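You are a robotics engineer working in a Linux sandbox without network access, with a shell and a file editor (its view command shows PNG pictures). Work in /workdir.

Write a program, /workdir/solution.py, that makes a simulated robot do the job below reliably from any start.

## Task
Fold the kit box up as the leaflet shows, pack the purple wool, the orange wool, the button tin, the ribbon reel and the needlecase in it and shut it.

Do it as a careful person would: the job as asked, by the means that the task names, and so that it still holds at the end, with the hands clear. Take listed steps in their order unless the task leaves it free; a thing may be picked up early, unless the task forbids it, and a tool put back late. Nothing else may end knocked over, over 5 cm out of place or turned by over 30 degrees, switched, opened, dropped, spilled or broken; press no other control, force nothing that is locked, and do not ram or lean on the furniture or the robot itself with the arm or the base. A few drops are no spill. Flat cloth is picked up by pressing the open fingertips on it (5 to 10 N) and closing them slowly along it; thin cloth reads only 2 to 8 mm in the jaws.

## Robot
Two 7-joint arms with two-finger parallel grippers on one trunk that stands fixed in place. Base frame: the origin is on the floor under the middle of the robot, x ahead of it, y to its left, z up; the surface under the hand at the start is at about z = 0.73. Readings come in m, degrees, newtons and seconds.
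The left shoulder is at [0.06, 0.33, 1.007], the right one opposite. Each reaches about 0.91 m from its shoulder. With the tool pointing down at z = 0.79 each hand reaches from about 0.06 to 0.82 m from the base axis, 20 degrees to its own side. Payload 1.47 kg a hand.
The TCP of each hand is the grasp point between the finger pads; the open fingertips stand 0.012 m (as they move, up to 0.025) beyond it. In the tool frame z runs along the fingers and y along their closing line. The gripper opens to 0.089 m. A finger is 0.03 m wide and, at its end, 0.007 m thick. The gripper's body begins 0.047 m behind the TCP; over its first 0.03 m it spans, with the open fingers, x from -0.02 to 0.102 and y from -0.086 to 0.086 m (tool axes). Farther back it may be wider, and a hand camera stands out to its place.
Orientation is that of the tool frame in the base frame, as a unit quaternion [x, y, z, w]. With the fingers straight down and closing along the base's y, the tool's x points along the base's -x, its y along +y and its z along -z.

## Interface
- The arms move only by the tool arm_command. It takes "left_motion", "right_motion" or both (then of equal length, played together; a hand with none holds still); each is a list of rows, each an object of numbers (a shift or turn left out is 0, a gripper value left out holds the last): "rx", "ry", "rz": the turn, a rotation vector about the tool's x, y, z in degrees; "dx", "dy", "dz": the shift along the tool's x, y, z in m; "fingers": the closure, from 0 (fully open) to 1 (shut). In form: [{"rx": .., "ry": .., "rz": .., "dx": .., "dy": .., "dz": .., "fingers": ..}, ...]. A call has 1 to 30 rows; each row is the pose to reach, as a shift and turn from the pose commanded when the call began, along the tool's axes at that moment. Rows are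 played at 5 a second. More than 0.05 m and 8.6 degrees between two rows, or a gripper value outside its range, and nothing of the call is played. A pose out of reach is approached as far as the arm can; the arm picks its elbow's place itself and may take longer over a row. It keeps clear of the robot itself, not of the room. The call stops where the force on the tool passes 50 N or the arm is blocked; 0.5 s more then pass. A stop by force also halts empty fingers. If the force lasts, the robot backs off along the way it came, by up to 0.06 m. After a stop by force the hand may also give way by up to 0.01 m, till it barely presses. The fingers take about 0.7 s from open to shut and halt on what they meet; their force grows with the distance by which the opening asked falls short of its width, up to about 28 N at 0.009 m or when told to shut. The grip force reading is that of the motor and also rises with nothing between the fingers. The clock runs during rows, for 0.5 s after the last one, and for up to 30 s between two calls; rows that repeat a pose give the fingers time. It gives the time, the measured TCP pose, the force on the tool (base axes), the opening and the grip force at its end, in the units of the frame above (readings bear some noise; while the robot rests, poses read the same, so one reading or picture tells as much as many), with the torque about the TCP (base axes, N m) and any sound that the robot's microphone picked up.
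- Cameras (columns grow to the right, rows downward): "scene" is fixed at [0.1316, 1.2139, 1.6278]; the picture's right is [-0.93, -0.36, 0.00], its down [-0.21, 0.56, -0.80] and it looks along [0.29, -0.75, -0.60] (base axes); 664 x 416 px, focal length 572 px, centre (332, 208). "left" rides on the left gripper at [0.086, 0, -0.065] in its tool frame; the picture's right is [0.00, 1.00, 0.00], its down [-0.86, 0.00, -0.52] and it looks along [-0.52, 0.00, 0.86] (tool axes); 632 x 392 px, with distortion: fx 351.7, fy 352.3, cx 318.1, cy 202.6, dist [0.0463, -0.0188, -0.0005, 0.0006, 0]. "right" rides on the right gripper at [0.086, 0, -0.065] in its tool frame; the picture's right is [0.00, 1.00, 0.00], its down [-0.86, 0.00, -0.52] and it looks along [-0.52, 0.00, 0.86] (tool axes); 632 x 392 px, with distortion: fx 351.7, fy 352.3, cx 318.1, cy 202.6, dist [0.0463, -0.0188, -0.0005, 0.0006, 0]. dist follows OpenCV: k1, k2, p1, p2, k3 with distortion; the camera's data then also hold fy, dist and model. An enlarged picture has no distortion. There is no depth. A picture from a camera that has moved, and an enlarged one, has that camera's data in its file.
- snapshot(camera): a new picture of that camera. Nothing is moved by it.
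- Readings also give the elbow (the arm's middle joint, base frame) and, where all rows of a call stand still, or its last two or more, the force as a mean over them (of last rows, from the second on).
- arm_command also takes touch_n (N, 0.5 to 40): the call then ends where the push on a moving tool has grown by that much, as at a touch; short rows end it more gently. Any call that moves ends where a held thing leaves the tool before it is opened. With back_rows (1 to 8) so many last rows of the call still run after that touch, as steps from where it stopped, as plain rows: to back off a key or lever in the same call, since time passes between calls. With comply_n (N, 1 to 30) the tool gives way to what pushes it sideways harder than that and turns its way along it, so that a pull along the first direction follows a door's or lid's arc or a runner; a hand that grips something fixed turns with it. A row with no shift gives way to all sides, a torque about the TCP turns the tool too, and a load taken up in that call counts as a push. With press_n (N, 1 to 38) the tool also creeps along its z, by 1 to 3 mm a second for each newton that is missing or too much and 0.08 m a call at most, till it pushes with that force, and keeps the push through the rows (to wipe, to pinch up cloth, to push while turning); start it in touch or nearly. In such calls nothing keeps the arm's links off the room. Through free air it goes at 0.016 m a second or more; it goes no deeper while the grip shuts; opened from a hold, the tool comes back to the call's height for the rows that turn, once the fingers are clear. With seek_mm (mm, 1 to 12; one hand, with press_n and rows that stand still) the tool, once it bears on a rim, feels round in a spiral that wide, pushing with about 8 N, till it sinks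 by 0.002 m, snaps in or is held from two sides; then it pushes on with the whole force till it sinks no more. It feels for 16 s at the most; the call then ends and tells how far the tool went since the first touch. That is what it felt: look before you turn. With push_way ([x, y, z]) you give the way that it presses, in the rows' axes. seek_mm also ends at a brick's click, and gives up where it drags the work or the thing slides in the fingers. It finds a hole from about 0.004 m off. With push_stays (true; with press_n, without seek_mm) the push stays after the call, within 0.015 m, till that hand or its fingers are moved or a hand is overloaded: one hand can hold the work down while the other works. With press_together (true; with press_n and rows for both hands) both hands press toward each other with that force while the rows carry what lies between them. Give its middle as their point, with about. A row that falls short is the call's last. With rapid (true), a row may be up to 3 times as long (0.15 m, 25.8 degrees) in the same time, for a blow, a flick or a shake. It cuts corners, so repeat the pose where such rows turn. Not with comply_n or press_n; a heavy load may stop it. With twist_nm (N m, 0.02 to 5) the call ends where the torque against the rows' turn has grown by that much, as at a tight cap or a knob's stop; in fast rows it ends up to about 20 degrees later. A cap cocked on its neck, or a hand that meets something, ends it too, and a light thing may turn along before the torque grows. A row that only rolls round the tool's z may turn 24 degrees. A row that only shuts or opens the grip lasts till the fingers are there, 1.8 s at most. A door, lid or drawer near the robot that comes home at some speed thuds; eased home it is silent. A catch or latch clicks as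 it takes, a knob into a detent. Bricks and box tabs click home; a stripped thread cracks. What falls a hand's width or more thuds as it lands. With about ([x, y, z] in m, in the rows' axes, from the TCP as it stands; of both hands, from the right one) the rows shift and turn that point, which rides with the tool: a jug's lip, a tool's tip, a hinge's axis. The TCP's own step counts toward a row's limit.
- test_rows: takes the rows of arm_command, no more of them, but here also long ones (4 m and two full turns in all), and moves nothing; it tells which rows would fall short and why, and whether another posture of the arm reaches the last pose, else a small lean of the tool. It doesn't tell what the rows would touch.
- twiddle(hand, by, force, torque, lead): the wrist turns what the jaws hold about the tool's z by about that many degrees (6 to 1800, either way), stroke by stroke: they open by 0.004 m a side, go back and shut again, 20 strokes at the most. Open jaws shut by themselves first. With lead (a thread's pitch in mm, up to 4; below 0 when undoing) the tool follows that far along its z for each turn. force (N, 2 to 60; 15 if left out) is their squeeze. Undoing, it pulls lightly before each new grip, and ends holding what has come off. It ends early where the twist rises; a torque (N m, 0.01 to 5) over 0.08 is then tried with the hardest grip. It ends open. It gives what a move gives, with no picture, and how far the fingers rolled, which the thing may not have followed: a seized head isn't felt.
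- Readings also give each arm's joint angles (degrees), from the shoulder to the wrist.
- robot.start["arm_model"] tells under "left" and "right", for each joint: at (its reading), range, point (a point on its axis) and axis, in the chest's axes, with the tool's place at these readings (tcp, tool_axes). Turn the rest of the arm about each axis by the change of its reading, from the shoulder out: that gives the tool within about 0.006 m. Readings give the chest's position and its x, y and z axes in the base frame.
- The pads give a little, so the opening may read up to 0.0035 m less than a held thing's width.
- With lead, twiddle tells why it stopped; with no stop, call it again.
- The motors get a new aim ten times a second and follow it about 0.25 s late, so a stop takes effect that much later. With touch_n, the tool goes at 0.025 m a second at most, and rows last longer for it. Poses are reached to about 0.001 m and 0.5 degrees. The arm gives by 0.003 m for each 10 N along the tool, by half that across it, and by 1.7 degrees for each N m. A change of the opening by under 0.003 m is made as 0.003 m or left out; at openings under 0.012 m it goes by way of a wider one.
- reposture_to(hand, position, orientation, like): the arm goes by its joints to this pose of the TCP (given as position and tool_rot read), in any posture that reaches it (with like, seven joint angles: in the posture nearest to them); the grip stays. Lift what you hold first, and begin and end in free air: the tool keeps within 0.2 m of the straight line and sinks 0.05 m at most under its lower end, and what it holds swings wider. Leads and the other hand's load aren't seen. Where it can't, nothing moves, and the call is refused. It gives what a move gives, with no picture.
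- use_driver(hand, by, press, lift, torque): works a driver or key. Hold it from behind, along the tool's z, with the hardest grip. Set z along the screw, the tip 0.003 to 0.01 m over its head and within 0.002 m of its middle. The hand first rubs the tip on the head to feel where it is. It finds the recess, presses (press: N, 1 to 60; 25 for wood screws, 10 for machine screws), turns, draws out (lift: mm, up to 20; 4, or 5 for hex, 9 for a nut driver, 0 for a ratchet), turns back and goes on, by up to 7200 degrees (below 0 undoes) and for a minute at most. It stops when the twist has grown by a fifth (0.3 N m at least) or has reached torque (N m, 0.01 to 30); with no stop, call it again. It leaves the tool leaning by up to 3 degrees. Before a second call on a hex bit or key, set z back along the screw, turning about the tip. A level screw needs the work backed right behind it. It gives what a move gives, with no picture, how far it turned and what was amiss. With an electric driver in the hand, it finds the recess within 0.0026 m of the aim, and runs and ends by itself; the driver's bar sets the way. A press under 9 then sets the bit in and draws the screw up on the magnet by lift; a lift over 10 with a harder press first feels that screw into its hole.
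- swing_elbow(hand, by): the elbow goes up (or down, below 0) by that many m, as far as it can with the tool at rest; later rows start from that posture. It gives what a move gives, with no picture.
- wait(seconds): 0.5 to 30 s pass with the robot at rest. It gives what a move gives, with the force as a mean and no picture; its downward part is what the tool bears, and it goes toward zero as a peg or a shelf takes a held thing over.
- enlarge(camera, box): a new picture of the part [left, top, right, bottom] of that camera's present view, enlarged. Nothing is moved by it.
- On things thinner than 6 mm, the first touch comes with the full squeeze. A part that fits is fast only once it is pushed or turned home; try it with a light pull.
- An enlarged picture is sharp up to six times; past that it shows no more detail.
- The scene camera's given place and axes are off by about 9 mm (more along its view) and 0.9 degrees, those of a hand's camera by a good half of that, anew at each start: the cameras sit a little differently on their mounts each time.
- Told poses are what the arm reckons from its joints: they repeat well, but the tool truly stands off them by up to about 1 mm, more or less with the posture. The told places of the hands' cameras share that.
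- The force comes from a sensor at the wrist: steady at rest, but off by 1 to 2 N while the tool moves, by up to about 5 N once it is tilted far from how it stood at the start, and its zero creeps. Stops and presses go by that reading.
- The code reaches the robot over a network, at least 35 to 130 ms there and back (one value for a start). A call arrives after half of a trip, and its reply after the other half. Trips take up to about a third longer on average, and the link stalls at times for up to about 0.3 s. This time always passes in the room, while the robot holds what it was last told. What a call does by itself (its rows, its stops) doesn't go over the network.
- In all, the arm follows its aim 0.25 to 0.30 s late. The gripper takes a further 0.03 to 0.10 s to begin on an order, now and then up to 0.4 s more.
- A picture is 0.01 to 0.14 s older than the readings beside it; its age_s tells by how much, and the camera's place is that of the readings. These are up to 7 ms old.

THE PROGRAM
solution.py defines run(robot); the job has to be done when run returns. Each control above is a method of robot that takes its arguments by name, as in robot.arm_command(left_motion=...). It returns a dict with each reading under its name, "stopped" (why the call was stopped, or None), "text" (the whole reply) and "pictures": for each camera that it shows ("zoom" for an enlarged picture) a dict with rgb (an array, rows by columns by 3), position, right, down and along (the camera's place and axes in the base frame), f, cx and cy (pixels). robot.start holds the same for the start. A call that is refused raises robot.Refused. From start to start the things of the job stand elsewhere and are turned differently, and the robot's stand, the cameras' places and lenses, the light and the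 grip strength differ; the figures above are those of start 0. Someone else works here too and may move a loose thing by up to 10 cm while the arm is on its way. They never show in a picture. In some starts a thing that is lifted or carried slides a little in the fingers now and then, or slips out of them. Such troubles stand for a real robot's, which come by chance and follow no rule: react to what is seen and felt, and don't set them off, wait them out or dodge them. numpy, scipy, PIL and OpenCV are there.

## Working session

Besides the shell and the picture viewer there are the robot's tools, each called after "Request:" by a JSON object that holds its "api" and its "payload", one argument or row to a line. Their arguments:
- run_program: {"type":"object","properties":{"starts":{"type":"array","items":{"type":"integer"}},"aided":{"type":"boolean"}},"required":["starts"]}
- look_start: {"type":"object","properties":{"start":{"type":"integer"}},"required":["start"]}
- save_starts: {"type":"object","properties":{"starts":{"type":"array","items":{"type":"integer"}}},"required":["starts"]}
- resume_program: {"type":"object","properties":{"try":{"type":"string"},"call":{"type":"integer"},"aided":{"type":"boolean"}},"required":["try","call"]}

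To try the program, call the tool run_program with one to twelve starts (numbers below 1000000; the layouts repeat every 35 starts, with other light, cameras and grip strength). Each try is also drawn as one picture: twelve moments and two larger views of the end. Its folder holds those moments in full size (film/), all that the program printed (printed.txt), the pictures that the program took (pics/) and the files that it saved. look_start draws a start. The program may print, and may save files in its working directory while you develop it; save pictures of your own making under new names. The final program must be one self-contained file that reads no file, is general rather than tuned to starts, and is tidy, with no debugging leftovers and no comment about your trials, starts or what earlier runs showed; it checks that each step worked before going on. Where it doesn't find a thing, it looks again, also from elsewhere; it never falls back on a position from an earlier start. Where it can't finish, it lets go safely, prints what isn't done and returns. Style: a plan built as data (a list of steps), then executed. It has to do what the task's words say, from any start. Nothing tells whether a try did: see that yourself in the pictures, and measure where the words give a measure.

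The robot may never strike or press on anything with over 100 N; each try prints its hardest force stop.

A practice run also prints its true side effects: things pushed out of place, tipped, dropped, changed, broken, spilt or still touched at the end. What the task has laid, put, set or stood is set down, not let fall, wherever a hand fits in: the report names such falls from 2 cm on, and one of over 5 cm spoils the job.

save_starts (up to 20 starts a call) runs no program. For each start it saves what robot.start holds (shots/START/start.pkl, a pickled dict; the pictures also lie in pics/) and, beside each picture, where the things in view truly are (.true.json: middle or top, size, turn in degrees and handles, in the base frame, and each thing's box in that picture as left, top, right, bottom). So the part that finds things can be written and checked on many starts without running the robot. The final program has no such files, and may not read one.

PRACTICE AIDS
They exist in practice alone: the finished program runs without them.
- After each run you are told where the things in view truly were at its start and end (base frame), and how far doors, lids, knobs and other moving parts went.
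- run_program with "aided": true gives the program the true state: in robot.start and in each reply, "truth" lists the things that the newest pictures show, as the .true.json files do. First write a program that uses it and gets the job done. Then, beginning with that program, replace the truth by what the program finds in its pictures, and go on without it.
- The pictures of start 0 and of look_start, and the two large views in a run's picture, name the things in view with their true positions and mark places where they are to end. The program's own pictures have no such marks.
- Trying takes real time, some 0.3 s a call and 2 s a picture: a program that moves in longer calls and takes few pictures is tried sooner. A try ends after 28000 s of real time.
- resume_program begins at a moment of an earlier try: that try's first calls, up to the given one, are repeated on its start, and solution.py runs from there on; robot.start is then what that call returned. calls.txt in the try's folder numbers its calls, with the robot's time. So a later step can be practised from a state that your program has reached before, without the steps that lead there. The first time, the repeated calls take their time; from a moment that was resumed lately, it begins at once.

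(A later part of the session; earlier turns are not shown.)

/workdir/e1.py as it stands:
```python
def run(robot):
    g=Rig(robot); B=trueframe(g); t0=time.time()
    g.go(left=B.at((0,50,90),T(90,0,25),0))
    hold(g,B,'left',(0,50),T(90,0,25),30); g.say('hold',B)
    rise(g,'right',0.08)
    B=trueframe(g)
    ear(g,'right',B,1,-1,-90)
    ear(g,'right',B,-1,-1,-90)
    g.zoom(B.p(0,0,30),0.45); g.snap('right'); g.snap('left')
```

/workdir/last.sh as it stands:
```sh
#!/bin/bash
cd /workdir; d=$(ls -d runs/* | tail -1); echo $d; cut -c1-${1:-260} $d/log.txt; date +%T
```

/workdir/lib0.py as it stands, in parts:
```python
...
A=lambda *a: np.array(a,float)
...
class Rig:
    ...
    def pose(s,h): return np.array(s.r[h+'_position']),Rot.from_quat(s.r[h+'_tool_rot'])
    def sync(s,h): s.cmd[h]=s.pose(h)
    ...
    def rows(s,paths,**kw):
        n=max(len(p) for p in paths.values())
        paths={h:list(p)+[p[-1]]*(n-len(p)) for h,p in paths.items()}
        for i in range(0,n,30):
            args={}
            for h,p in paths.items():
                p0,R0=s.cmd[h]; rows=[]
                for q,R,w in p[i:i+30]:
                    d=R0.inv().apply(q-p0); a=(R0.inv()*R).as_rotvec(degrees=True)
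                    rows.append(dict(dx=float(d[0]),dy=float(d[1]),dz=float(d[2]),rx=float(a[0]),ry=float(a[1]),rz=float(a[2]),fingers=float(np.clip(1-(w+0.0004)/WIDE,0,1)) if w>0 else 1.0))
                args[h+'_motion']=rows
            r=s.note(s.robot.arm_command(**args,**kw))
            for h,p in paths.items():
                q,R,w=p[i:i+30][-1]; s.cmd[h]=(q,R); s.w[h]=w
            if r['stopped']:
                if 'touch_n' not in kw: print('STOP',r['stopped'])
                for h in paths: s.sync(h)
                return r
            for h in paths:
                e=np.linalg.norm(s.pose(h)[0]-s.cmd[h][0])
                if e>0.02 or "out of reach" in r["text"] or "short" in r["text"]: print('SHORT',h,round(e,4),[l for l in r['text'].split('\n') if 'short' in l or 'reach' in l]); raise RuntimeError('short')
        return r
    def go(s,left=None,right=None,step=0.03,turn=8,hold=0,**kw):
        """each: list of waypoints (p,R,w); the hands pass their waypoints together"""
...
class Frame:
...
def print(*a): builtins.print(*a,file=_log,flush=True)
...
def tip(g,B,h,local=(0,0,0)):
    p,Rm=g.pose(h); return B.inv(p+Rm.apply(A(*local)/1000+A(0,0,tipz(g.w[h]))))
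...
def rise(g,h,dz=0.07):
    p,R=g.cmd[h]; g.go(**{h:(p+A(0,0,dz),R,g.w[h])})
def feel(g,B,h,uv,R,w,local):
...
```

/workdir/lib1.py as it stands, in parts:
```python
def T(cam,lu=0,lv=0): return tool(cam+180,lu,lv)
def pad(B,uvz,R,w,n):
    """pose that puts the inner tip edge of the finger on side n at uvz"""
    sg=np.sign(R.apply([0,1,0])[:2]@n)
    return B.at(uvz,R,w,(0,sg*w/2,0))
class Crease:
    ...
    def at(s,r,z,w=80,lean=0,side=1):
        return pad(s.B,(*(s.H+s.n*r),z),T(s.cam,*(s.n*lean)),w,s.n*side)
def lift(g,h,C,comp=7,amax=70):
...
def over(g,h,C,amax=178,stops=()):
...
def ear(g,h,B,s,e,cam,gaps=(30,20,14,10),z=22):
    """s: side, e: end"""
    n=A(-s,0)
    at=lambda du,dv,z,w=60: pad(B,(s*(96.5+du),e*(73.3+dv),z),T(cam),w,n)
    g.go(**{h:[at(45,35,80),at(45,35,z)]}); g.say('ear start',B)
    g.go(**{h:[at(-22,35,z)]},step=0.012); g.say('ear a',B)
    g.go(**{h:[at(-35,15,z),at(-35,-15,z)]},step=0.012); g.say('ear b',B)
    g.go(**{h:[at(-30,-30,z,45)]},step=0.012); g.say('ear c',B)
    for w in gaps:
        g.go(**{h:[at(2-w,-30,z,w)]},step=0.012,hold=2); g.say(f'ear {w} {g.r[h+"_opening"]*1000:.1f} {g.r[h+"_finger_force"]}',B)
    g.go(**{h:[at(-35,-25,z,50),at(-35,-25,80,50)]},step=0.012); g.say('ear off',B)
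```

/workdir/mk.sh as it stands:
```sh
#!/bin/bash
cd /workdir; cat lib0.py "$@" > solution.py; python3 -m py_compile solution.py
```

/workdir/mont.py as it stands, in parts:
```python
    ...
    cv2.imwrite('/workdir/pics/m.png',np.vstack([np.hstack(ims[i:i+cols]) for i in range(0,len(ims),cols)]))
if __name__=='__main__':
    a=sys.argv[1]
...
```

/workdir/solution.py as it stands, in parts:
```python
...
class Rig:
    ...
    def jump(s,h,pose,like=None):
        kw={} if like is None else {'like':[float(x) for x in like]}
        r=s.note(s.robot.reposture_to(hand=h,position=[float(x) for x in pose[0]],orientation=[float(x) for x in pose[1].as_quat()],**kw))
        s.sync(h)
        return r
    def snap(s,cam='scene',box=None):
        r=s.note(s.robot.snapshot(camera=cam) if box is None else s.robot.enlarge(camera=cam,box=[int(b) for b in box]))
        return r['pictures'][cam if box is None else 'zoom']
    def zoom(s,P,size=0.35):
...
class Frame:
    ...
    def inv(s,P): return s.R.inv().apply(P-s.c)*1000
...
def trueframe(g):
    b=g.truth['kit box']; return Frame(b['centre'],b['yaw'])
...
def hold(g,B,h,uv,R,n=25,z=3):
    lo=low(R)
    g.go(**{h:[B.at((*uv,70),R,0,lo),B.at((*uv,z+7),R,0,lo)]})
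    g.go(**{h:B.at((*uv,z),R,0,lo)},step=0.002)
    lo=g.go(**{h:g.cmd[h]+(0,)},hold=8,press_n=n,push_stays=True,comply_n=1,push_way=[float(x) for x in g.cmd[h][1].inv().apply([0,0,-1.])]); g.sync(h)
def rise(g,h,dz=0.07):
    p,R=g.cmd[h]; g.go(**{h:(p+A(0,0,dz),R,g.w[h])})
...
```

```bash
cd /workdir; ./last.sh; tail -4 runs/021_start8/calls.txt; python3 mont.py -1 3 500 last3
```

```text
runs/022_start8
[68] hold: L -1.4,0.4,28.4 R 4.5,1.9,25.3 BW=0 FW=1 IW=-0 LBE=-14 LFE=-14 LS=80 RFE=-12 RS=82 WT=-0 [0.461, 0.142, 0.731] 19.0 tilt 0
SHORT right 0.0231 []
11:11:11
27 60.4 s arm_command
28 62.1 s arm_command
29 64.5 s arm_command
30 64.5 s enlarge
/workdir/runs/022_start8 0
```

View /workdir/pics/m.png

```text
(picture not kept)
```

```bash
cd /workdir; python3 - <<'E'
s=open('lib0.py').read()
s=s.replace("if e>0.02 or ","if e>0.04 or ")
s=s.replace("p,R=g.cmd[h]; g.go(**{h:(p+A(0,0,dz),R,g.w[h])})","p,R=g.cmd[h]; g.go(**{h:(p+A(0,0,dz),R,g.w[h])},hold=1); print('rise err',(g.pose(h)[0]-g.cmd[h][0])*1000); g.sync(h)")
open('lib0.py','w').write(s)
E
./mk.sh lib1.py e1.py
```

```text
(no output)
```

Request:
{"api": "resume_program", "payload": {
  "try": "021_start8",
  "call": 29,
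  "aided": true
}}

```text
start 8: the program crashed; ended at 75 s after 6 calls; force stops 0; side effects: kit box is still touched; picture: runs/023_start8/film.png
truly, at the start (base frame, m): kit box middle [0.447, 0.132, 0.731], turned 24.0 degrees; purple wool middle [0.614, -0.101, 0.739], turned 137.0 degrees; kit box inside top [0.446, 0.134, 0.733], turned 24.0 degrees; orange wool middle [0.764, -0.165, 0.739], turned -13.0 degrees; button tin middle [0.55, -0.238, 0.739], turned 137.0 degrees; ribbon reel middle [0.687, -0.264, 0.738], turned 145.0 degrees; needlecase middle [0.83, -0.079, 0.738], turned 155.0 degrees; kit box front wall middle [0.488, 0.039, 0.731], turned to -0.0 degrees (shut 90.0, open 0.0); kit box wall top middle [0.499, 0.014, 0.731], turned to -0.0 degrees (shut 90.0, open 0.0); kit box left side middle [0.336, 0.083, 0.731], turned to 0.0 degrees (shut 90.0, open 0.0); kit box back wall middle [0.406, 0.225, 0.731], turned to -0.0 degrees (shut 90.0, open 0.0); kit box right side middle [0.558, 0.181, 0.731], turned to 0.0 degrees (shut 90.0, open 0.0); kit box inner wall middle [0.51, -0.011, 0.731], turned to -0.0 degrees (shut 90.0, open 0.0); kit box left front ear middle [0.377, -0.01, 0.731], turned to -0.0 degrees (shut 90.0, open 0.0); kit box right front ear middle [0.599, 0.087, 0.731], turned to -0.0 degrees (shut 90.0, open 0.0); kit box left back ear middle [0.296, 0.176, 0.731], turned to 0.0 degrees (shut 90.0, open 0.0)
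truly, at the end (base frame, m): kit box middle [0.451, 0.133, 0.731], turned 23.0 degrees; purple wool middle [0.614, -0.101, 0.739], turned 137.0 degrees; kit box inside top [0.45, 0.135, 0.733], turned 23.0 degrees; ribbon reel middle [0.687, -0.264, 0.738], turned 145.0 degrees; kit box back wall middle [0.411, 0.227, 0.731], turned to 0.2 degrees (shut 90.0, open 0.0); kit box right front ear middle [0.588, 0.082, 0.755], turned to -11.7 degrees (shut 90.0, open 0.0); kit box right side middle [0.542, 0.173, 0.756], turned to 82.6 degrees (shut 90.0, open 0.0); kit box left side middle [0.358, 0.094, 0.756], turned to 79.5 degrees (shut 90.0, open 0.0); kit box right back ear middle [0.508, 0.267, 0.755], turned to -11.7 degrees (shut 90.0, open 0.0); kit box left back ear middle [0.313, 0.183, 0.754], turned to -14.2 degrees (shut 90.0, open 0.0); kit box front wall middle [0.491, 0.04, 0.732], turned to 0.0 degrees (shut 90.0, open 0.0); kit box lid middle [0.373, 0.315, 0.732], turned to -0.1 degrees (shut 90.0, open 0.0); kit box wall top middle [0.502, 0.015, 0.732], turned to -0.0 degrees (shut 90.0, open 0.0); kit box right lid wing middle [0.474, 0.361, 0.732], turned to 0.0 degrees (shut 90.0, open 0.0); kit box left lid wing middle [0.27, 0.274, 0.732], turned to 0.0 degrees (shut 90.0, open 0.0); kit box inner wall middle [0.513, -0.01, 0.732], turned to -0.0 degrees (shut 90.0, open 0.0)
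truly, parts that move: kit box front wall turns from 90 (shut) to 0 (open) degrees: -0 at the start, -0 to -0 on the way, 0 at the end; kit box wall top turns from 90 (shut) to 0 (open) degrees: -0 at the start, -0 to -0 on the way, -0 at the end; kit box left side turns from 90 (shut) to 0 (open) degrees: 0 at the start, 0 to 148.5 on the way, 79.5 at the end; kit box back wall turns from 90 (shut) to 0 (open) degrees: -0 at the start, -0 to 0.2 on the way, 0.2 at the end; kit box right side turns from 90 (shut) to 0 (open) degrees: 0 at the start, 0 to 82.7 on the way, 82.6 at the end; kit box inner wall turns from 90 (shut) to 0 (open) degrees: -0 at the start, -0 to -0 on the way, -0 at the end; kit box left front ear turns from 90 (shut) to 0 (open) degrees: -0 at the start, -32.8 to -0 on the way, -14.3 at the end; kit box right front ear turns from 90 (shut) to 0 (open) degrees: -0 at the start, -11.7 to -0 on the way, -11.7 at the end
Traceback (most recent call last):
  File "solution.py", line 181, in run
    ear(g,'right',B,1,-1,-90)
    ~~~^^^^^^^^^^^^^^^^^^^^^^
  File "solution.py", line 168, in ear
    g.go(**{h:[at(45,35,80),at(45,35,z)]}); g.say('ear start',B)
    ~~~~^^^^^^^^^^^^^^^^^^^^^^^^^^^^^^^^^^
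  File "solution.py", line 68, in go
    return s.rows(out,**kw)
           ~~~~~~^^^^^^^^^^
  File "solution.py", line 49, in rows
    if e>0.04 or "out of reach" in r["text"] or "short" in r["text"]: print('SHORT',h,round(e,4),[l for l in r['text'].split('\n') if 'short' in l or 'reach' in l]); raise RuntimeError('short')
                                                                                                                                                                      ^^^^^^^^^^^^^^^^^^^^^^^^^^^
RuntimeError: short
```

```bash
cd /workdir; ./last.sh; python3 mont.py -1 3 500 last3
```

```text
runs/023_start8
[71] hold: L -2.4,1.2,26.2 R 1.4,0.2,25.4 BW=0 FW=0 IW=-0 LBE=-14 LFE=-14 LS=80 RBE=-12 RFE=-12 RS=83 WT=-0 [0.451, 0.133, 0.731] 23.0 tilt 0
rise err [ -6.5  -3.5 -18.4]
SHORT right 0.0584 ['right hand out of reach, approached as far as the arm can: row 7 (row 7: the arm is stretched; short by 0.011 m and 1.0 degrees)']
11:12:23
/workdir/runs/023_start8 0
```

View /workdir/pics/m.png

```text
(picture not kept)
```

```bash
cd /workdir; python3 - <<'E'
import pickle,numpy as np
np.set_printoptions(precision=4,suppress=True,linewidth=200)
s=pickle.load(open('shots/8/start.pkl','rb'))
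print([k for k in s])
m=s['arm_model']
print({k:(v if k!='joints' else '') for k,v in m['left'].items()} if isinstance(m['left'],dict) else m['left'])
for j in m['left']['joints']: print(j)
for i in (0,1,2,8,20,30):
    s=pickle.load(open(f'shots/{i}/start.pkl','rb')); print(i,s['chest position'],s['chest axes'][0],s['arm_model']['left']['joints'][0]['point'],s['arm_model']['right']['joints'][1]['point'], s['left_position'], s['right_position'])
E
```

```text
['stopped', 'text', 'time_s', 'left_position', 'left_tool_rot', 'left_contact_force', 'left_moment', 'left_opening', 'left_finger_force', 'left_joint angles', 'left_elbow', 'right_position', 'right_tool_rot', 'right_contact_force', 'right_moment', 'right_opening', 'right_finger_force', 'right_joint angles', 'right_elbow', 'chest position', 'chest axes', 'pictures', 'arm_model']
{'at': [34.01, -6.12, -4.44, 114.33, -0.56, 71.77, -150.24], 'range': [[-175.0, 175.0], [-116.0, 118.0], [-175.0, 175.0], [-3.0, 181.0], [-175.0, 175.0], [-95.0, 178.0], [-175.0, 175.0]], 'point': [[0.06, 0.33, 0.0], [0.06, 0.33, 0.0], [0.0341, 0.3475, 0.2913], [0.0795, 0.3217, 0.2969], [0.3833, 0.1488, 0.2634], [0.3833, 0.1488, 0.2634], [0.4493, 0.1111, 0.1664]], 'axis': [[0.0, 0.0, -1.0], [0.5594, 0.8289, 0.0], [0.0883, -0.0596, -0.9943], [0.494, 0.8694, -0.0082], [-0.8246, 0.4714, 0.3128], [0.4967, 0.8679, 0.0011], [-0.0006, -0.001, 1.0]], 'slides': [False, False, False, False, False, False, False], 'tcp': [0.4494, 0.1113, 0.0166], 'tool_axes': [[-1.0, 0.0004, -0.0006], [0.0004, 1.0, 0.001], [0.0006, 0.001, -1.0]]}Traceback (most recent call last):
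  File "<stdin>", line 7, in <module>
KeyError: 'joints'
```

```bash
cd /workdir; cat > mock.py <<'E'
"""kinematic stand-in for the robot: reach, joint limits, clearance between the arms"""
import pickle,sys,numpy as np,runpy,os
from scipy.spatial.transform import Rotation as Rot
from scipy.spatial import cKDTree
S=pickle.load(open('/workdir/shots/8/start.pkl','rb'))
CH=np.array([0,0,1.007])
def rod(a,t):
    K=np.array([[0,-a[2],a[1]],[a[2],0,-a[0]],[-a[1],a[0],0]]); return np.eye(3)+np.sin(t)*K+(1-np.cos(t))*K@K
class Arm:
    def __init__(s,h):
        m=S['arm_model'][h]; s.q0=np.radians(m['at']); s.lim=np.radians(m['range']); s.P=np.array(m['point'])+CH; s.A=np.array(m['axis']); s.A/=np.linalg.norm(s.A,axis=1)[:,None]
        s.t=np.array(m['tcp'])+CH; s.R=Rot.from_matrix(np.array(m['tool_axes']).T).as_matrix(); s.q=s.q0.copy()
    def fk(s,q):
        R=np.eye(3); t=np.zeros(3); P=[];A=[]
        for i in range(7):
            P.append(R@s.P[i]+t); A.append(R@s.A[i]); r=rod(s.A[i],q[i]-s.q0[i]); t=t+R@(s.P[i]-r@s.P[i]); R=R@r
        return R@s.t+t,R@s.R,np.array(P),np.array(A)
    def ik(s,p,R,q=None,n=40):
        q=(s.q if q is None else q).copy()
        for k in range(n):
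            t,M,P,A=s.fk(q); e=np.r_[p-t,0.3*Rot.from_matrix(R@M.T).as_rotvec()]
            if np.linalg.norm(e)<1e-4 and k>1: break
            J=np.vstack([np.cross(A,t-P).T,0.3*A.T]); Ji=J.T@np.linalg.inv(J@J.T+2e-5*np.eye(6))
            d=Ji@e+(np.eye(7)-Ji@J)@(np.array([0,0,-0.1*q[2],0,-0.03*q[4],0,0]))*(k<3)
            d*=min(1,0.3/np.abs(d).max()); q=np.clip(q+d,s.lim[:,0],s.lim[:,1])
        return q,np.linalg.norm(e)
def tipz(w): y=w/2+0.026003-0.035; return 0.012+np.sqrt(0.055**2-y*y)-0.042039
def box(x0,x1,y0,y1,z0,z1,d=12):
    g=lambda a,b: np.linspace(a,b,max(2,int(abs(b-a)/d)+1))
    return np.stack(np.meshgrid(g(x0,x1),g(y0,y1),g(z0,z1)),-1).reshape(-1,3)/1000
def shape(w):
    t=tipz(w)*1000; w=w*1000; out=[]
    for sg in (1,-1):
        for dz in (0,12,24,36,48): out.append(box(-15,15,sg*w/2,sg*(w/2+7+0.42*dz),t-dz,t-dz))
    k=max(52,w/2+42)
    out+=[box(-20,20,-k,k,-77,-40),box(20,102,-45,45,-95,-47),box(-38,38,-52,52,-160,-77)]
    return np.vstack(out)
class Mock:
    class Refused(Exception): pass
    def __init__(s,truth):
        s.arm={h:Arm(h) for h in('left','right')}; s.cmd={h:a.fk(a.q)[:2] for h,a in s.arm.items()}; s.w={h:0.0885 for h in s.arm}; s.t=0; s.truth=truth; s.n=0
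        s.start=dict(s.reply(),pictures=S['pictures'],arm_model=S['arm_model']); s.worst={}
    def reply(s,stopped=None):
        r=dict(stopped=stopped,text='',time_s=s.t,truth=s.truth,pictures={})
        for h,a in s.arm.items():
            p,R=s.cmd[h]; r.update({h+'_position':p.tolist(),h+'_tool_rot':Rot.from_matrix(R).as_quat().tolist(),h+'_contact_force':[0,0,0],h+'_moment':[0,0,0],h+'_opening':s.w[h],h+'_finger_force':0,h+'_joint angles':np.degrees(a.q).tolist()})
        return r
    def body(s,h):
        a=s.arm[h]; t,M,P,A=a.fk(a.q); pts=shape(s.w[h])@M.T+t; rad=np.zeros(len(pts))
        for u,v,r in ((t-0.18*M[:,2],t-0.26*M[:,2],0.045),(t-0.25*M[:,2],P[5],0.05),(P[5],P[3],0.05),(P[3],P[0],0.06)):
            l=np.linspace(u,v,10); pts=np.vstack([pts,l]); rad=np.r_[rad,[r]*10]
        return pts,rad
    def check(s,err):
        (a,ra),(b,rb)=s.body('left'),s.body('right')
        d=np.linalg.norm(a[:,None]-b[None],axis=2)-ra[:,None]-rb[None]
        w=s.worst; w['gap']=min(w.get('gap',9),d.min())
        for h,pts,rad in (('left',a,ra),('right',b,rb)):
            ar=s.arm[h]; P=ar.fk(ar.q)[2]; m=np.degrees(np.minimum(ar.q-ar.lim[:,0],ar.lim[:,1]-ar.q)); k=h[0]
            w[k+'reach']=max(w.get(k+'reach',0),np.linalg.norm(P[5]-P[0])); w[k+'err']=max(w.get(k+'err',0),err.get(h,0))
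            if m.min()<w.get(k+'lim',(999,))[0]: w[k+'lim']=(m.min(),int(m.argmin())+1)
            w[k+'low']=min(w.get(k+'low',9),(pts[:,2]-rad)[len(pts)-len(shape(0)[150:])-40:].min()-0.73)
    def report(s,tag):
        w=s.worst; s.worst={}
        if not w: return
        o=f"{tag:22s} t={s.t:4.0f} gap {w['gap']*1000:4.0f}"
        for k in 'lr': o+=f" | {k} reach {w[k+'reach']*1000:3.0f} j{w[k+'lim'][1]} {w[k+'lim'][0]:3.0f} low {w[k+'low']*1000:3.0f}"+(f" ERR {w[k+'err']*1000:.0f}" if w[k+'err']>0.001 else '')
        sys.stdout.write(o+'\n')
    def arm_command(s,left_motion=None,right_motion=None,**kw):
        M={h:m for h,m in(('left',left_motion),('right',right_motion)) if m}; c0=dict(s.cmd); n=len(list(M.values())[0]); stop=None; assert n<=30
        for i in range(n):
            err={}
            for h,m in M.items():
                r=m[i]; p0,R0=c0[h]; p=p0+R0@[r.get(k,0) for k in('dx','dy','dz')]; R=R0@Rot.from_rotvec([r.get(k,0) for k in('rx','ry','rz')],degrees=True).as_matrix()
                if 'fingers' in r: s.w[h]=max(0,0.0889*(1-r['fingers'])-0.0004)
                if 'touch_n' in kw:
                    low=(shape(s.w[h])@R.T+p)[:,2].min()
                    if low<0.730: p=p+[0,0,0.730-low]; stop='touch'
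                s.cmd[h]=(p,R); a=s.arm[h]; a.q,err[h]=a.ik(p,R)
            s.t+=0.2
            if i%2 or i==n-1 or stop: s.check(err)
            if stop: break
        s.t+=0.6; return s.reply(stop)
    def reposture_to(s,hand,position,orientation,like=None):
        a=s.arm[hand]; p=np.array(position); R=Rot.from_quat(orientation).as_matrix(); best=None
        for j7 in (-150,-50,50,150):
            q=a.q.copy(); q[6]=np.radians(j7); q,e=a.ik(p,R,q,100)
            if best is None or e<best[1]-1e-4: best=(q,e)
        a.q=best[0]; s.cmd[hand]=(p,R); s.t+=3; s.check({hand:best[1]}); return s.reply()
    def wait(s,seconds): s.t+=seconds; return s.reply()
    def snapshot(s,camera): return dict(s.reply(),pictures={camera:S['pictures'][camera]})
    def enlarge(s,camera,box): return dict(s.reply(),pictures={'zoom':S['pictures'][camera]})
if __name__=='__main__':
    x,y,yaw=map(float,sys.argv[1:4]); tags=sys.argv[4:]
    os.makedirs('/tmp/mock',exist_ok=True); os.chdir('/tmp/mock')
    m=Mock([dict(name='kit box',centre=[x,y,0.731],yaw=yaw,tilt=0)])
    G=runpy.run_path('/workdir/solution.py')
    def say(self,tag,B=None):
        if any(tag.startswith(t) for t in tags) or not tags: m.report(tag)
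    G['Rig'].say=say
    G['run'](m); m.report('end')
E
python3 - <<'E'
s=open('/workdir/lib1.py').read()
s=s.replace("g.go(**{h:[at(45,35,80),at(45,35,z)]})","g.go(**{h:[at(48,35,80,5),at(48,35,z,5)]})")
s=s.replace("at=lambda du,dv,z,w=60: pad(B,(s*(96.5+du),e*(73.3+dv),z),T(cam),w,n)","at=lambda du,dv,z,w=60: pad(B,(s*(96.5+du),e*(73.3+dv),z),T(cam,0,15*e),w,n)")
s=s.replace("at(-22,35,z)]","at(-22,35,z,45)]")
open('/workdir/lib1.py','w').write(s)
E
cat > e1.py <<'E'
def run(robot):
    g=Rig(robot); B=trueframe(g); t0=time.time()
    g.jump('left',B.at((60,60,150),T(90),80))
    g.jump('right',B.at((0,-60,120),T(-90,0,-25),0))
    hold(g,B,'right',(0,-50),T(-90,0,-25)); g.say('hold',B)
    for s in (1,-1):
        C=Crease(B,(96.5*s,0),(s,0),48.5,90)
        lift(g,'left',C); over(g,'left',C,170,(140,155))
    g.go(left=B.at((0,50,90),T(90,0,25),0))
    hold(g,B,'left',(0,50),T(90,0,25),30); g.say('hold',B)
    rise(g,'right',0.08)
    B=trueframe(g)
    ear(g,'right',B,1,-1,-90)
    ear(g,'right',B,-1,-1,-90)
    g.zoom(B.p(0,0,30),0.45); g.snap('right'); g.snap('left')
E
./mk.sh lib1.py e1.py; time python3 mock.py 0.451 0.133 23 hold released 'ear off'; python3 mock.py 0.40 0.08 8 hold released 'ear off'
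```

```text
hold                   t=  11 gap   86 | l reach 387 j7  46 low 205 | r reach 503 j2   0 low  31
released               t=  34 gap    7 | l reach 456 j7  37 low  52 | r reach 502 j2   0 low  31
released               t=  57 gap    7 | l reach 376 j7  13 low  56 | r reach 502 j2   0 low  31
hold                   t=  63 gap   46 | l reach 305 j4  27 low  31 | r reach 502 j2   0 low  31
ear off                t=  78 gap   64 | l reach 305 j4  33 low  31 | r reach 625 j2   0 low  61 ERR 82
ear off                t=  92 gap   74 | l reach 305 j4  33 low  31 | r reach 539 j2   0 low  61
hold                   t=  11 gap   86 | l reach 380 j4  49 low 205 | r reach 416 j1  11 low  31
released               t=  34 gap    7 | l reach 448 j7  42 low  52 | r reach 396 j7  17 low  31
released               t=  57 gap    7 | l reach 362 j7  19 low  56 | r reach 396 j7  17 low  31
hold                   t=  63 gap   46 | l reach 298 j4  27 low  31 | r reach 396 j7  17 low  31
ear off                t=  78 gap   64 | l reach 297 j4  32 low  31 | r reach 517 j2   0 low  61
ear off                t=  92 gap   73 | l reach 297 j4  32 low  31 | r reach 440 j2   0 low  61 ERR 32
real	0m6.701s
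user	0m5.992s
sys	0m0.842s
```

```bash
cd /workdir; python3 - <<'E'
s=open('/workdir/mock.py').read()
s=s.replace("q=a.q.copy(); q[6]=np.radians(j7); q,e=a.ik(p,R,q,100)\n            if best is None or e<best[1]-1e-4: best=(q,e)",
"""q=a.q0.copy(); q[6]=np.radians(j7); q[0]=-np.arctan2(p[1]-a.P[0][1],p[0]-a.P[0][0]); q[[2,4]]=0; q,e=a.ik(p,R,q,100)
            c=e*1e3+abs(q[2])+abs(q[4])
            if best is None or c<best[2]: best=(q,e,c)""")
open('/workdir/mock.py','w').write(s)
E
python3 mock.py 0.451 0.133 23 hold released 'ear off'; python3 mock.py 0.40 0.08 8 hold released 'ear off'
```

```text
hold                   t=  11 gap   86 | l reach 387 j7  46 low 205 | r reach 485 j7  38 low  31
released               t=  34 gap    7 | l reach 456 j7  37 low  52 | r reach 485 j4  74 low  31
released               t=  57 gap    7 | l reach 376 j7  13 low  56 | r reach 485 j4  74 low  31
hold                   t=  63 gap   46 | l reach 305 j4  27 low  31 | r reach 485 j4  74 low  31
ear off                t=  78 gap   64 | l reach 305 j4  33 low  31 | r reach 622 j2  58 low  61
ear off                t=  92 gap   74 | l reach 305 j4  33 low  31 | r reach 522 j4  40 low  61
hold                   t=  11 gap   86 | l reach 380 j4  49 low 205 | r reach 416 j7  38 low  31
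released               t=  34 gap    7 | l reach 448 j7  42 low  52 | r reach 389 j4  51 low  31
released               t=  57 gap    7 | l reach 362 j7  19 low  56 | r reach 389 j4  51 low  31
hold                   t=  63 gap   46 | l reach 298 j4  27 low  31 | r reach 389 j4  51 low  31
ear off                t=  78 gap   64 | l reach 297 j4  32 low  31 | r reach 500 j4  50 low  61
ear off                t=  92 gap   74 | l reach 297 j4  32 low  31 | r reach 416 j4  21 low  61
```

```bash
cd /workdir; cat > e1.py <<'E'
def run(robot):
    g=Rig(robot); B=trueframe(g); t0=time.time()
    g.go(left=B.at((0,50,90),T(90,0,25),0))
    hold(g,B,'left',(0,50),T(90,0,25),30); g.say('hold',B)
    rise(g,'right',0.09)
    B=trueframe(g)
    ear(g,'right',B,1,-1,-90); g.snap('right')
    ear(g,'right',B,-1,-1,-90)
    g.zoom(B.p(0,0,30),0.45); g.snap('right'); g.snap('left')
E
./mk.sh lib1.py e1.py
```

```text
(no output)
```

Request:
{"api": "resume_program", "payload": {
  "try": "021_start8",
  "call": 29,
  "aided": true
}}

```text
start 8: the program ran to its end; ended at 102 s after 28 calls; force stops 0; side effects: kit box is still touched; picture: runs/024_start8/film.png
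truly, at the start (base frame, m): kit box middle [0.447, 0.132, 0.731], turned 24.0 degrees; purple wool middle [0.614, -0.101, 0.739], turned 137.0 degrees; kit box inside top [0.446, 0.134, 0.733], turned 24.0 degrees; orange wool middle [0.764, -0.165, 0.739], turned -13.0 degrees; button tin middle [0.55, -0.238, 0.739], turned 137.0 degrees; ribbon reel middle [0.687, -0.264, 0.738], turned 145.0 degrees; needlecase middle [0.83, -0.079, 0.738], turned 155.0 degrees; kit box front wall middle [0.488, 0.039, 0.731], turned to -0.0 degrees (shut 90.0, open 0.0); kit box wall top middle [0.499, 0.014, 0.731], turned to -0.0 degrees (shut 90.0, open 0.0); kit box left side middle [0.336, 0.083, 0.731], turned to 0.0 degrees (shut 90.0, open 0.0); kit box back wall middle [0.406, 0.225, 0.731], turned to -0.0 degrees (shut 90.0, open 0.0); kit box right side middle [0.558, 0.181, 0.731], turned to 0.0 degrees (shut 90.0, open 0.0); kit box inner wall middle [0.51, -0.011, 0.731], turned to -0.0 degrees (shut 90.0, open 0.0); kit box left front ear middle [0.377, -0.01, 0.731], turned to -0.0 degrees (shut 90.0, open 0.0); kit box right front ear middle [0.599, 0.087, 0.731], turned to -0.0 degrees (shut 90.0, open 0.0); kit box left back ear middle [0.296, 0.176, 0.731], turned to 0.0 degrees (shut 90.0, open 0.0)
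truly, at the end (base frame, m): kit box middle [0.45, 0.135, 0.731], turned 23.0 degrees; purple wool middle [0.614, -0.101, 0.739], turned 137.0 degrees; kit box inside top [0.449, 0.137, 0.733], turned 23.0 degrees; orange wool middle [0.764, -0.165, 0.739], turned -13.0 degrees; ribbon reel middle [0.687, -0.264, 0.738], turned 145.0 degrees; needlecase middle [0.83, -0.079, 0.738], turned 155.0 degrees; kit box back wall middle [0.41, 0.228, 0.732], turned to 0.4 degrees (shut 90.0, open 0.0); kit box left front ear middle [0.409, 0.04, 0.763], turned to 92.8 degrees (shut 90.0, open 0.0); kit box left side middle [0.354, 0.094, 0.755], turned to 73.5 degrees (shut 90.0, open 0.0); kit box right side middle [0.542, 0.175, 0.756], turned to 80.6 degrees (shut 90.0, open 0.0); kit box right back ear middle [0.507, 0.269, 0.755], turned to -11.7 degrees (shut 90.0, open 0.0); kit box left back ear middle [0.309, 0.184, 0.753], turned to -14.2 degrees (shut 90.0, open 0.0); kit box front wall middle [0.49, 0.042, 0.731], turned to -0.0 degrees (shut 90.0, open 0.0); kit box right front ear middle [0.549, 0.088, 0.76], turned to 70.8 degrees (shut 90.0, open 0.0); kit box wall top middle [0.501, 0.017, 0.732], turned to 1.0 degrees (shut 90.0, open 0.0); kit box lid middle [0.372, 0.316, 0.732], turned to -0.4 degrees (shut 90.0, open 0.0)
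truly, parts that move: kit box front wall turns from 90 (shut) to 0 (open) degrees: -0 at the start, -4.5 to -0 on the way, -0 at the end; kit box wall top turns from 90 (shut) to 0 (open) degrees: -0 at the start, -0 to 3 on the way, 1 at the end; kit box left side turns from 90 (shut) to 0 (open) degrees: 0 at the start, 0 to 148.5 on the way, 73.5 at the end; kit box back wall turns from 90 (shut) to 0 (open) degrees: -0 at the start, -0 to 1.3 on the way, 0.4 at the end; kit box right side turns from 90 (shut) to 0 (open) degrees: 0 at the start, 0 to 100.2 on the way, 80.6 at the end; kit box inner wall turns from 90 (shut) to 0 (open) degrees: -0 at the start, -0 to 1.3 on the way, 1.3 at the end; kit box left front ear turns from 90 (shut) to 0 (open) degrees: -0 at the start, -32.8 to 92.8 on the way, 92.8 at the end; kit box right front ear turns from 90 (shut) to 0 (open) degrees: -0 at the start, -11.7 to 137.7 on the way, 70.8 at the end
```

```bash
cd /workdir; ./last.sh; python3 mont.py -1 2 500 last4
```

```text
runs/024_start8
[71] hold: L -2.4,1.2,26.2 R 1.4,0.2,25.4 BW=0 FW=0 IW=-0 LBE=-14 LFE=-14 LS=80 RBE=-12 RFE=-12 RS=83 WT=-0 [0.451, 0.133, 0.731] 23.0 tilt 0
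rise err [ -6.3  -2.9 -18.8]
[74] ear start: L -0.9,0.3,30.2 R -0.4,-0.1,0.2 L=-0 
[76] ear a: L -1.7,0.5,32.2 R 6.3,-0.7,0.4 BW=1 FW=-4 RFE=31 RS=100 WT=3 [0.451, 0.133, 0.733] 23.0 tilt 1
[78] ear b: L -2.6,3.0,29.9 R -1.0,-2.2,3.8 BW=0 FW=-0 IW=1 RFE=107 RS=92 WT=1 [0.449, 0.135, 0.731] 23.0 tilt 0
[79] ear c: L -2.4,3.1,29.7 R -0.1,-2.5,2.8 RFE=138 RS=90 
[81] ear 30 35.5 3.6: L -2.8,3.1,30.1 R 2.2,-0.5,2.3 RFE=120 RS=92 
[82] ear 20 34.4 16.9: L -2.7,3.0,30.0 R -0.0,-1.3,2.7 RFE=71 RS=87 
[84] ear 14 34.4 16.5: L -2.7,3.0,30.0 R -0.1,-1.4,3.1 RS=84 
[85] ear 10 34.4 16.4: L -2.6,2.9,30.0 R -0.1,-1.2,3.0 RS=82 
[87] ear off: L -2.5,2.7,29.6 R - RS=81 
[90] ear start: L -2.4,2.8,29.8 R - RLW=0 
[92] ear a: L -2.6,2.7,30.0 R -1.5,-0.1,0.2 LS=92 
[93] ear b: L -2.4,2.4,29.9 R -0.2,-0.5,0.4 LS=84 
[94] ear c: L -2.4,2.8,29.7 R -0.2,-0.5,0.1 LS=79 
[95] ear 30 30.3 0.8: L -2.3,2.7,29.8 R -0.9,0.7,-0.2 LS=88 
[96] ear 20 20.7 0.4: L -2.3,2.7,29.8 R -0.5,-0.5,0.4 LS=89 
[98] ear 14 14.8 0.6: L -2.3,2.7,29.7 R -0.2,-0.4,0.2 LS=88 
[99] ear 10 11.1 1.1: L -2.3,2.6,29.7 R -  
[102] ear off: L -2.4,2.6,29.7 R - LS=74 [0.45, 0.135, 0.731] 23.0 tilt 0
11:16:10
/workdir/runs/024_start8 4
```

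View /workdir/pics/m.png

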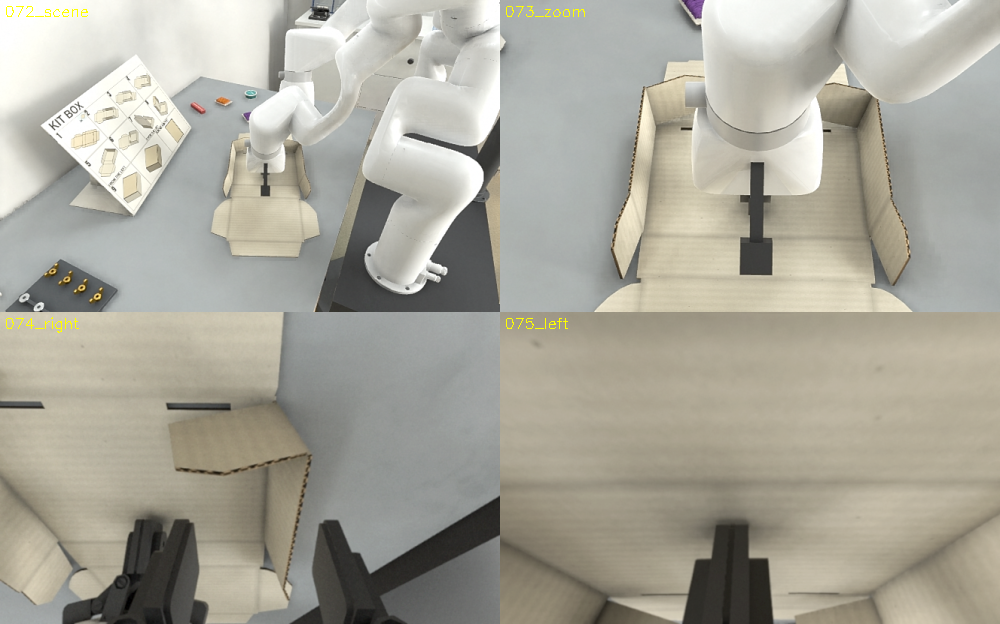

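```bash
cd /workdir; ls runs/024_start8/film runs/024_start8/pics; sed -n 30,50p runs/024_start8/calls.txt | tr '\n' ';'; python3 -c "
import cv2;im=cv2.imread('runs/024_start8/film.png');print(im.shape)"
```

```text
runs/024_start8/film:
00_60s.png
01_66s.png
02_72s.png
03_72s.png
04_78s.png
05_83s.png
06_90s.png
07_95s.png
08_102s.png
09_102s.png
10_102s.png
11_102s.png

runs/024_start8/pics:
059_right.json
059_right.png
072_scene.json
072_scene.png
073_zoom.json
073_zoom.png
074_right.json
074_right.png
075_left.json
075_left.png
30 65.8 s arm_command;31 67.0 s arm_command;32 68.4 s arm_command;33 70.8 s arm_command;34 72.2 s arm_command;35 74.5 s arm_command;36 76.1 s arm_command;37 78.2 s arm_command;38 79.4 s arm_command;39 80.6 s arm_command;40 82.3 s arm_command;41 83.5 s arm_command;42 84.7 s arm_command;43 86.6 s arm_command;44 86.7 s snapshot;45 90.0 s arm_command;46 91.6 s arm_command;47 93.2 s arm_command;48 94.2 s arm_command;49 95.3 s arm_command;50 96.5 s arm_command;(1000, 1280, 3)
```

```bash
cd /workdir; python3 mont.py -1 2 640 film/04 film/05
```

```text
/workdir/runs/024_start8 2
```

View /workdir/pics/m.png

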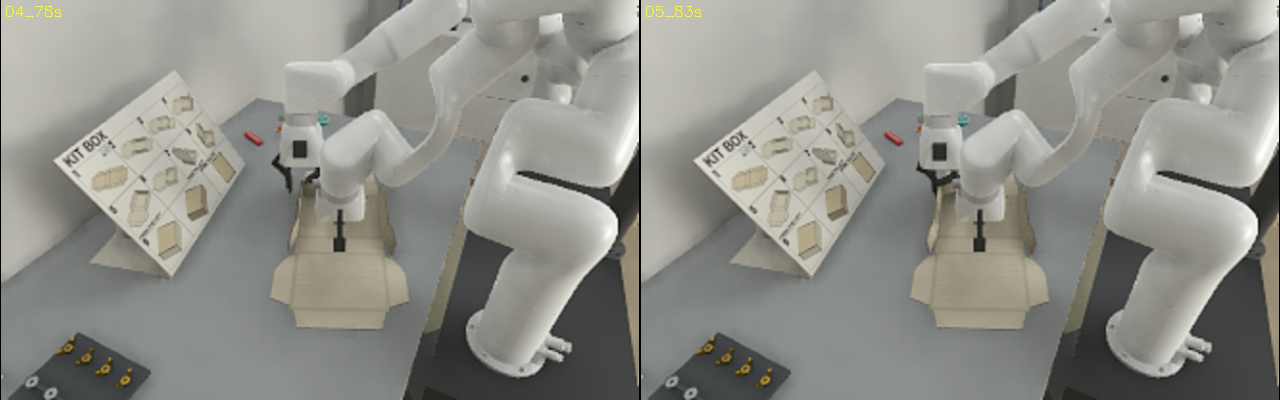

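```bash
cd /workdir; cat > e1.py <<'E'
def run(robot):
    g=Rig(robot); B=trueframe(g); print(robot.start['text'][:1500]); print(tip(g,B,'right'))
    g.snap('right'); g.snap('right',(200,190,520,390))
    g.go(right=g.cmd['right']+(0,),hold=3); g.say('shut',B); print(g.r['right_opening'],g.r['right_finger_force'])
    g.snap('right',(200,190,520,390))
E
./mk.sh lib1.py e1.py
```

```text
(no output)
```

Request:
{"api": "resume_program", "payload": {
  "try": "024_start8",
  "call": 41,
  "aided": true
}}

```text
start 8: the program ran to its end; ended at 85 s after 4 calls; force stops 0; side effects: kit box is still touched; kit box right side is still touched; picture: runs/025_start8/film.png
truly, at the start (base frame, m): kit box middle [0.447, 0.132, 0.731], turned 24.0 degrees; purple wool middle [0.614, -0.101, 0.739], turned 137.0 degrees; kit box inside top [0.446, 0.134, 0.733], turned 24.0 degrees; orange wool middle [0.764, -0.165, 0.739], turned -13.0 degrees; button tin middle [0.55, -0.238, 0.739], turned 137.0 degrees; ribbon reel middle [0.687, -0.264, 0.738], turned 145.0 degrees; needlecase middle [0.83, -0.079, 0.738], turned 155.0 degrees; kit box front wall middle [0.488, 0.039, 0.731], turned to -0.0 degrees (shut 90.0, open 0.0); kit box wall top middle [0.499, 0.014, 0.731], turned to -0.0 degrees (shut 90.0, open 0.0); kit box left side middle [0.336, 0.083, 0.731], turned to 0.0 degrees (shut 90.0, open 0.0); kit box back wall middle [0.406, 0.225, 0.731], turned to -0.0 degrees (shut 90.0, open 0.0); kit box right side middle [0.558, 0.181, 0.731], turned to 0.0 degrees (shut 90.0, open 0.0); kit box inner wall middle [0.51, -0.011, 0.731], turned to -0.0 degrees (shut 90.0, open 0.0); kit box left front ear middle [0.377, -0.01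, 0.731], turned to -0.0 degrees (shut 90.0, open 0.0); kit box right front ear middle [0.599, 0.087, 0.731], turned to -0.0 degrees (shut 90.0, open 0.0); kit box left back ear middle [0.296, 0.176, 0.731], turned to 0.0 degrees (shut 90.0, open 0.0)
truly, at the end (base frame, m): kit box middle [0.449, 0.135, 0.731], turned 23.0 degrees; kit box inside top [0.449, 0.137, 0.733], turned 23.0 degrees; orange wool middle [0.764, -0.165, 0.739], turned -13.0 degrees; ribbon reel middle [0.687, -0.264, 0.738], turned 145.0 degrees; needlecase middle [0.83, -0.079, 0.738], turned 155.0 degrees; kit box right front ear middle [0.548, 0.088, 0.759], turned to 70.9 degrees (shut 90.0, open 0.0); kit box right side middle [0.54, 0.174, 0.756], turned to 84.1 degrees (shut 90.0, open 0.0); kit box back wall middle [0.409, 0.228, 0.732], turned to 0.4 degrees (shut 90.0, open 0.0); kit box left side middle [0.356, 0.095, 0.756], turned to 79.5 degrees (shut 90.0, open 0.0); kit box front wall middle [0.489, 0.042, 0.731], turned to -0.0 degrees (shut 90.0, open 0.0); kit box right back ear middle [0.506, 0.269, 0.755], turned to -11.7 degrees (shut 90.0, open 0.0); kit box left back ear middle [0.311, 0.185, 0.754], turned to -14.2 degrees (shut 90.0, open 0.0); kit box wall top middle [0.5, 0.017, 0.732], turned to 1.0 degrees (shut 90.0, open 0.0); kit box inner wall middle [0.511, -0.008, 0.733], turned to 1.3 degrees (shut 90.0, open 0.0); kit box lid middle [0.371, 0.317, 0.732], turned to -0.4 degrees (shut 90.0, open 0.0); kit box right lid wing middle [0.472, 0.363, 0.732], turned to 0.0 degrees (shut 90.0, open 0.0)
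truly, parts that move: kit box front wall turns from 90 (shut) to 0 (open) degrees: -0 at the start, -4.5 to -0 on the way, -0 at the end; kit box wall top turns from 90 (shut) to 0 (open) degrees: -0 at the start, -0 to 3 on the way, 1 at the end; kit box left side turns from 90 (shut) to 0 (open) degrees: 0 at the start, 0 to 148.5 on the way, 79.5 at the end; kit box back wall turns from 90 (shut) to 0 (open) degrees: -0 at the start, -0 to 1.3 on the way, 0.4 at the end; kit box right side turns from 90 (shut) to 0 (open) degrees: 0 at the start, 0 to 100.2 on the way, 84.1 at the end; kit box inner wall turns from 90 (shut) to 0 (open) degrees: -0 at the start, -0 to 1.3 on the way, 1.3 at the end; kit box left front ear turns from 90 (shut) to 0 (open) degrees: -0 at the start, -32.8 to -0 on the way, -14.3 at the end; kit box right front ear turns from 90 (shut) to 0 (open) degrees: -0 at the start, -11.7 to 137.7 on the way, 70.9 at the end
```

```bash
cd /workdir; ./last.sh | grep -v left_; python3 mont.py -1 3 520 last3
```

```text
runs/025_start8
time_s: 83.5
right_position: [0.5553, 0.122, 0.7783]
right_tool_rot: [0.826, -0.548, -0.106, -0.073]
right_contact_force: [0.3, -1.2, 3.2]
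right_mean force: [0.48, -1.33, 3.1]
right_moment: [-0.08, -0.12, -0.21]
right_opening: 0.0344
right_finger_force: 16.6
right_joint angles: [53.7, 52.0, -22.6, 76.1, 39.2, 56.0, 84.1]
right_elbow: [0.23, -0.1321, 1.149]
right joints allow a turn about the tool's z of: [100.0, -300.0]
chest position: [-0.0005, -0.0004, 1.0069]
chest axes: [[1.0, 0.0, 0.0005], [0.0, 1.0, 0.0002], [-0.0005, -0.0002, 1.0]]
[ 92.8913 -47.2851  24.7614]
[85] shut: L -2.6,2.9,30.0 R 0.1,-1.3,3.2 BW=0 FW=-0 IW=1 LBE=-14 LS=80 L=-0 RBE=-12 RFE=71 RS=84 WT=1 [0.449, 0.135, 0.731] 23.0 tilt 0
0.0344 16.7
11:19:27
/workdir/runs/025_start8 3
```

View /workdir/pics/m.png

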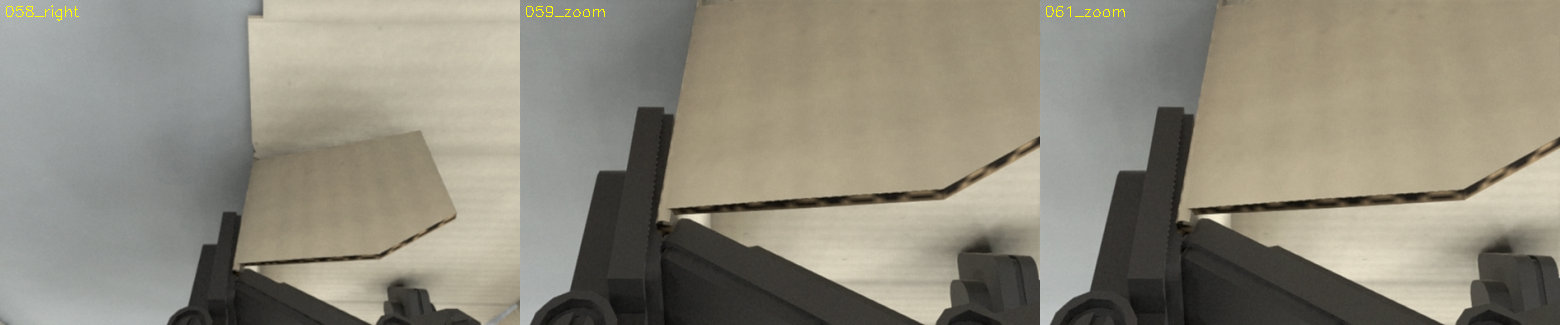

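```bash
cd /workdir; cat > e1.py <<'E'
def run(robot):
    g=Rig(robot); B=Frame((0.35,-0.2),0)
    R=T(0,0,-55)
    for w in (45,20,75):
        at=lambda z: pad(B,(0,0,z),R,w,A(0,-1))
        g.go(right=[at(60),at(14)],hold=1)
        for z in (4,1,-2,-5,-9):
            g.go(right=at(z),step=0.002,hold=2); print(w,z,np.round(g.r['right_mean force'],1),g.r['right_opening'],g.r['right_finger_force'],np.round(tip(g,B,'right',(0,w/2,0)),1))
            if z in (1,-9): g.snap('right',(140,180,500,391))
        g.go(right=at(30),hold=1); g.snap('right',(140,180,500,391))
E
./mk.sh lib1.py e1.py
```

```text
(no output)
```

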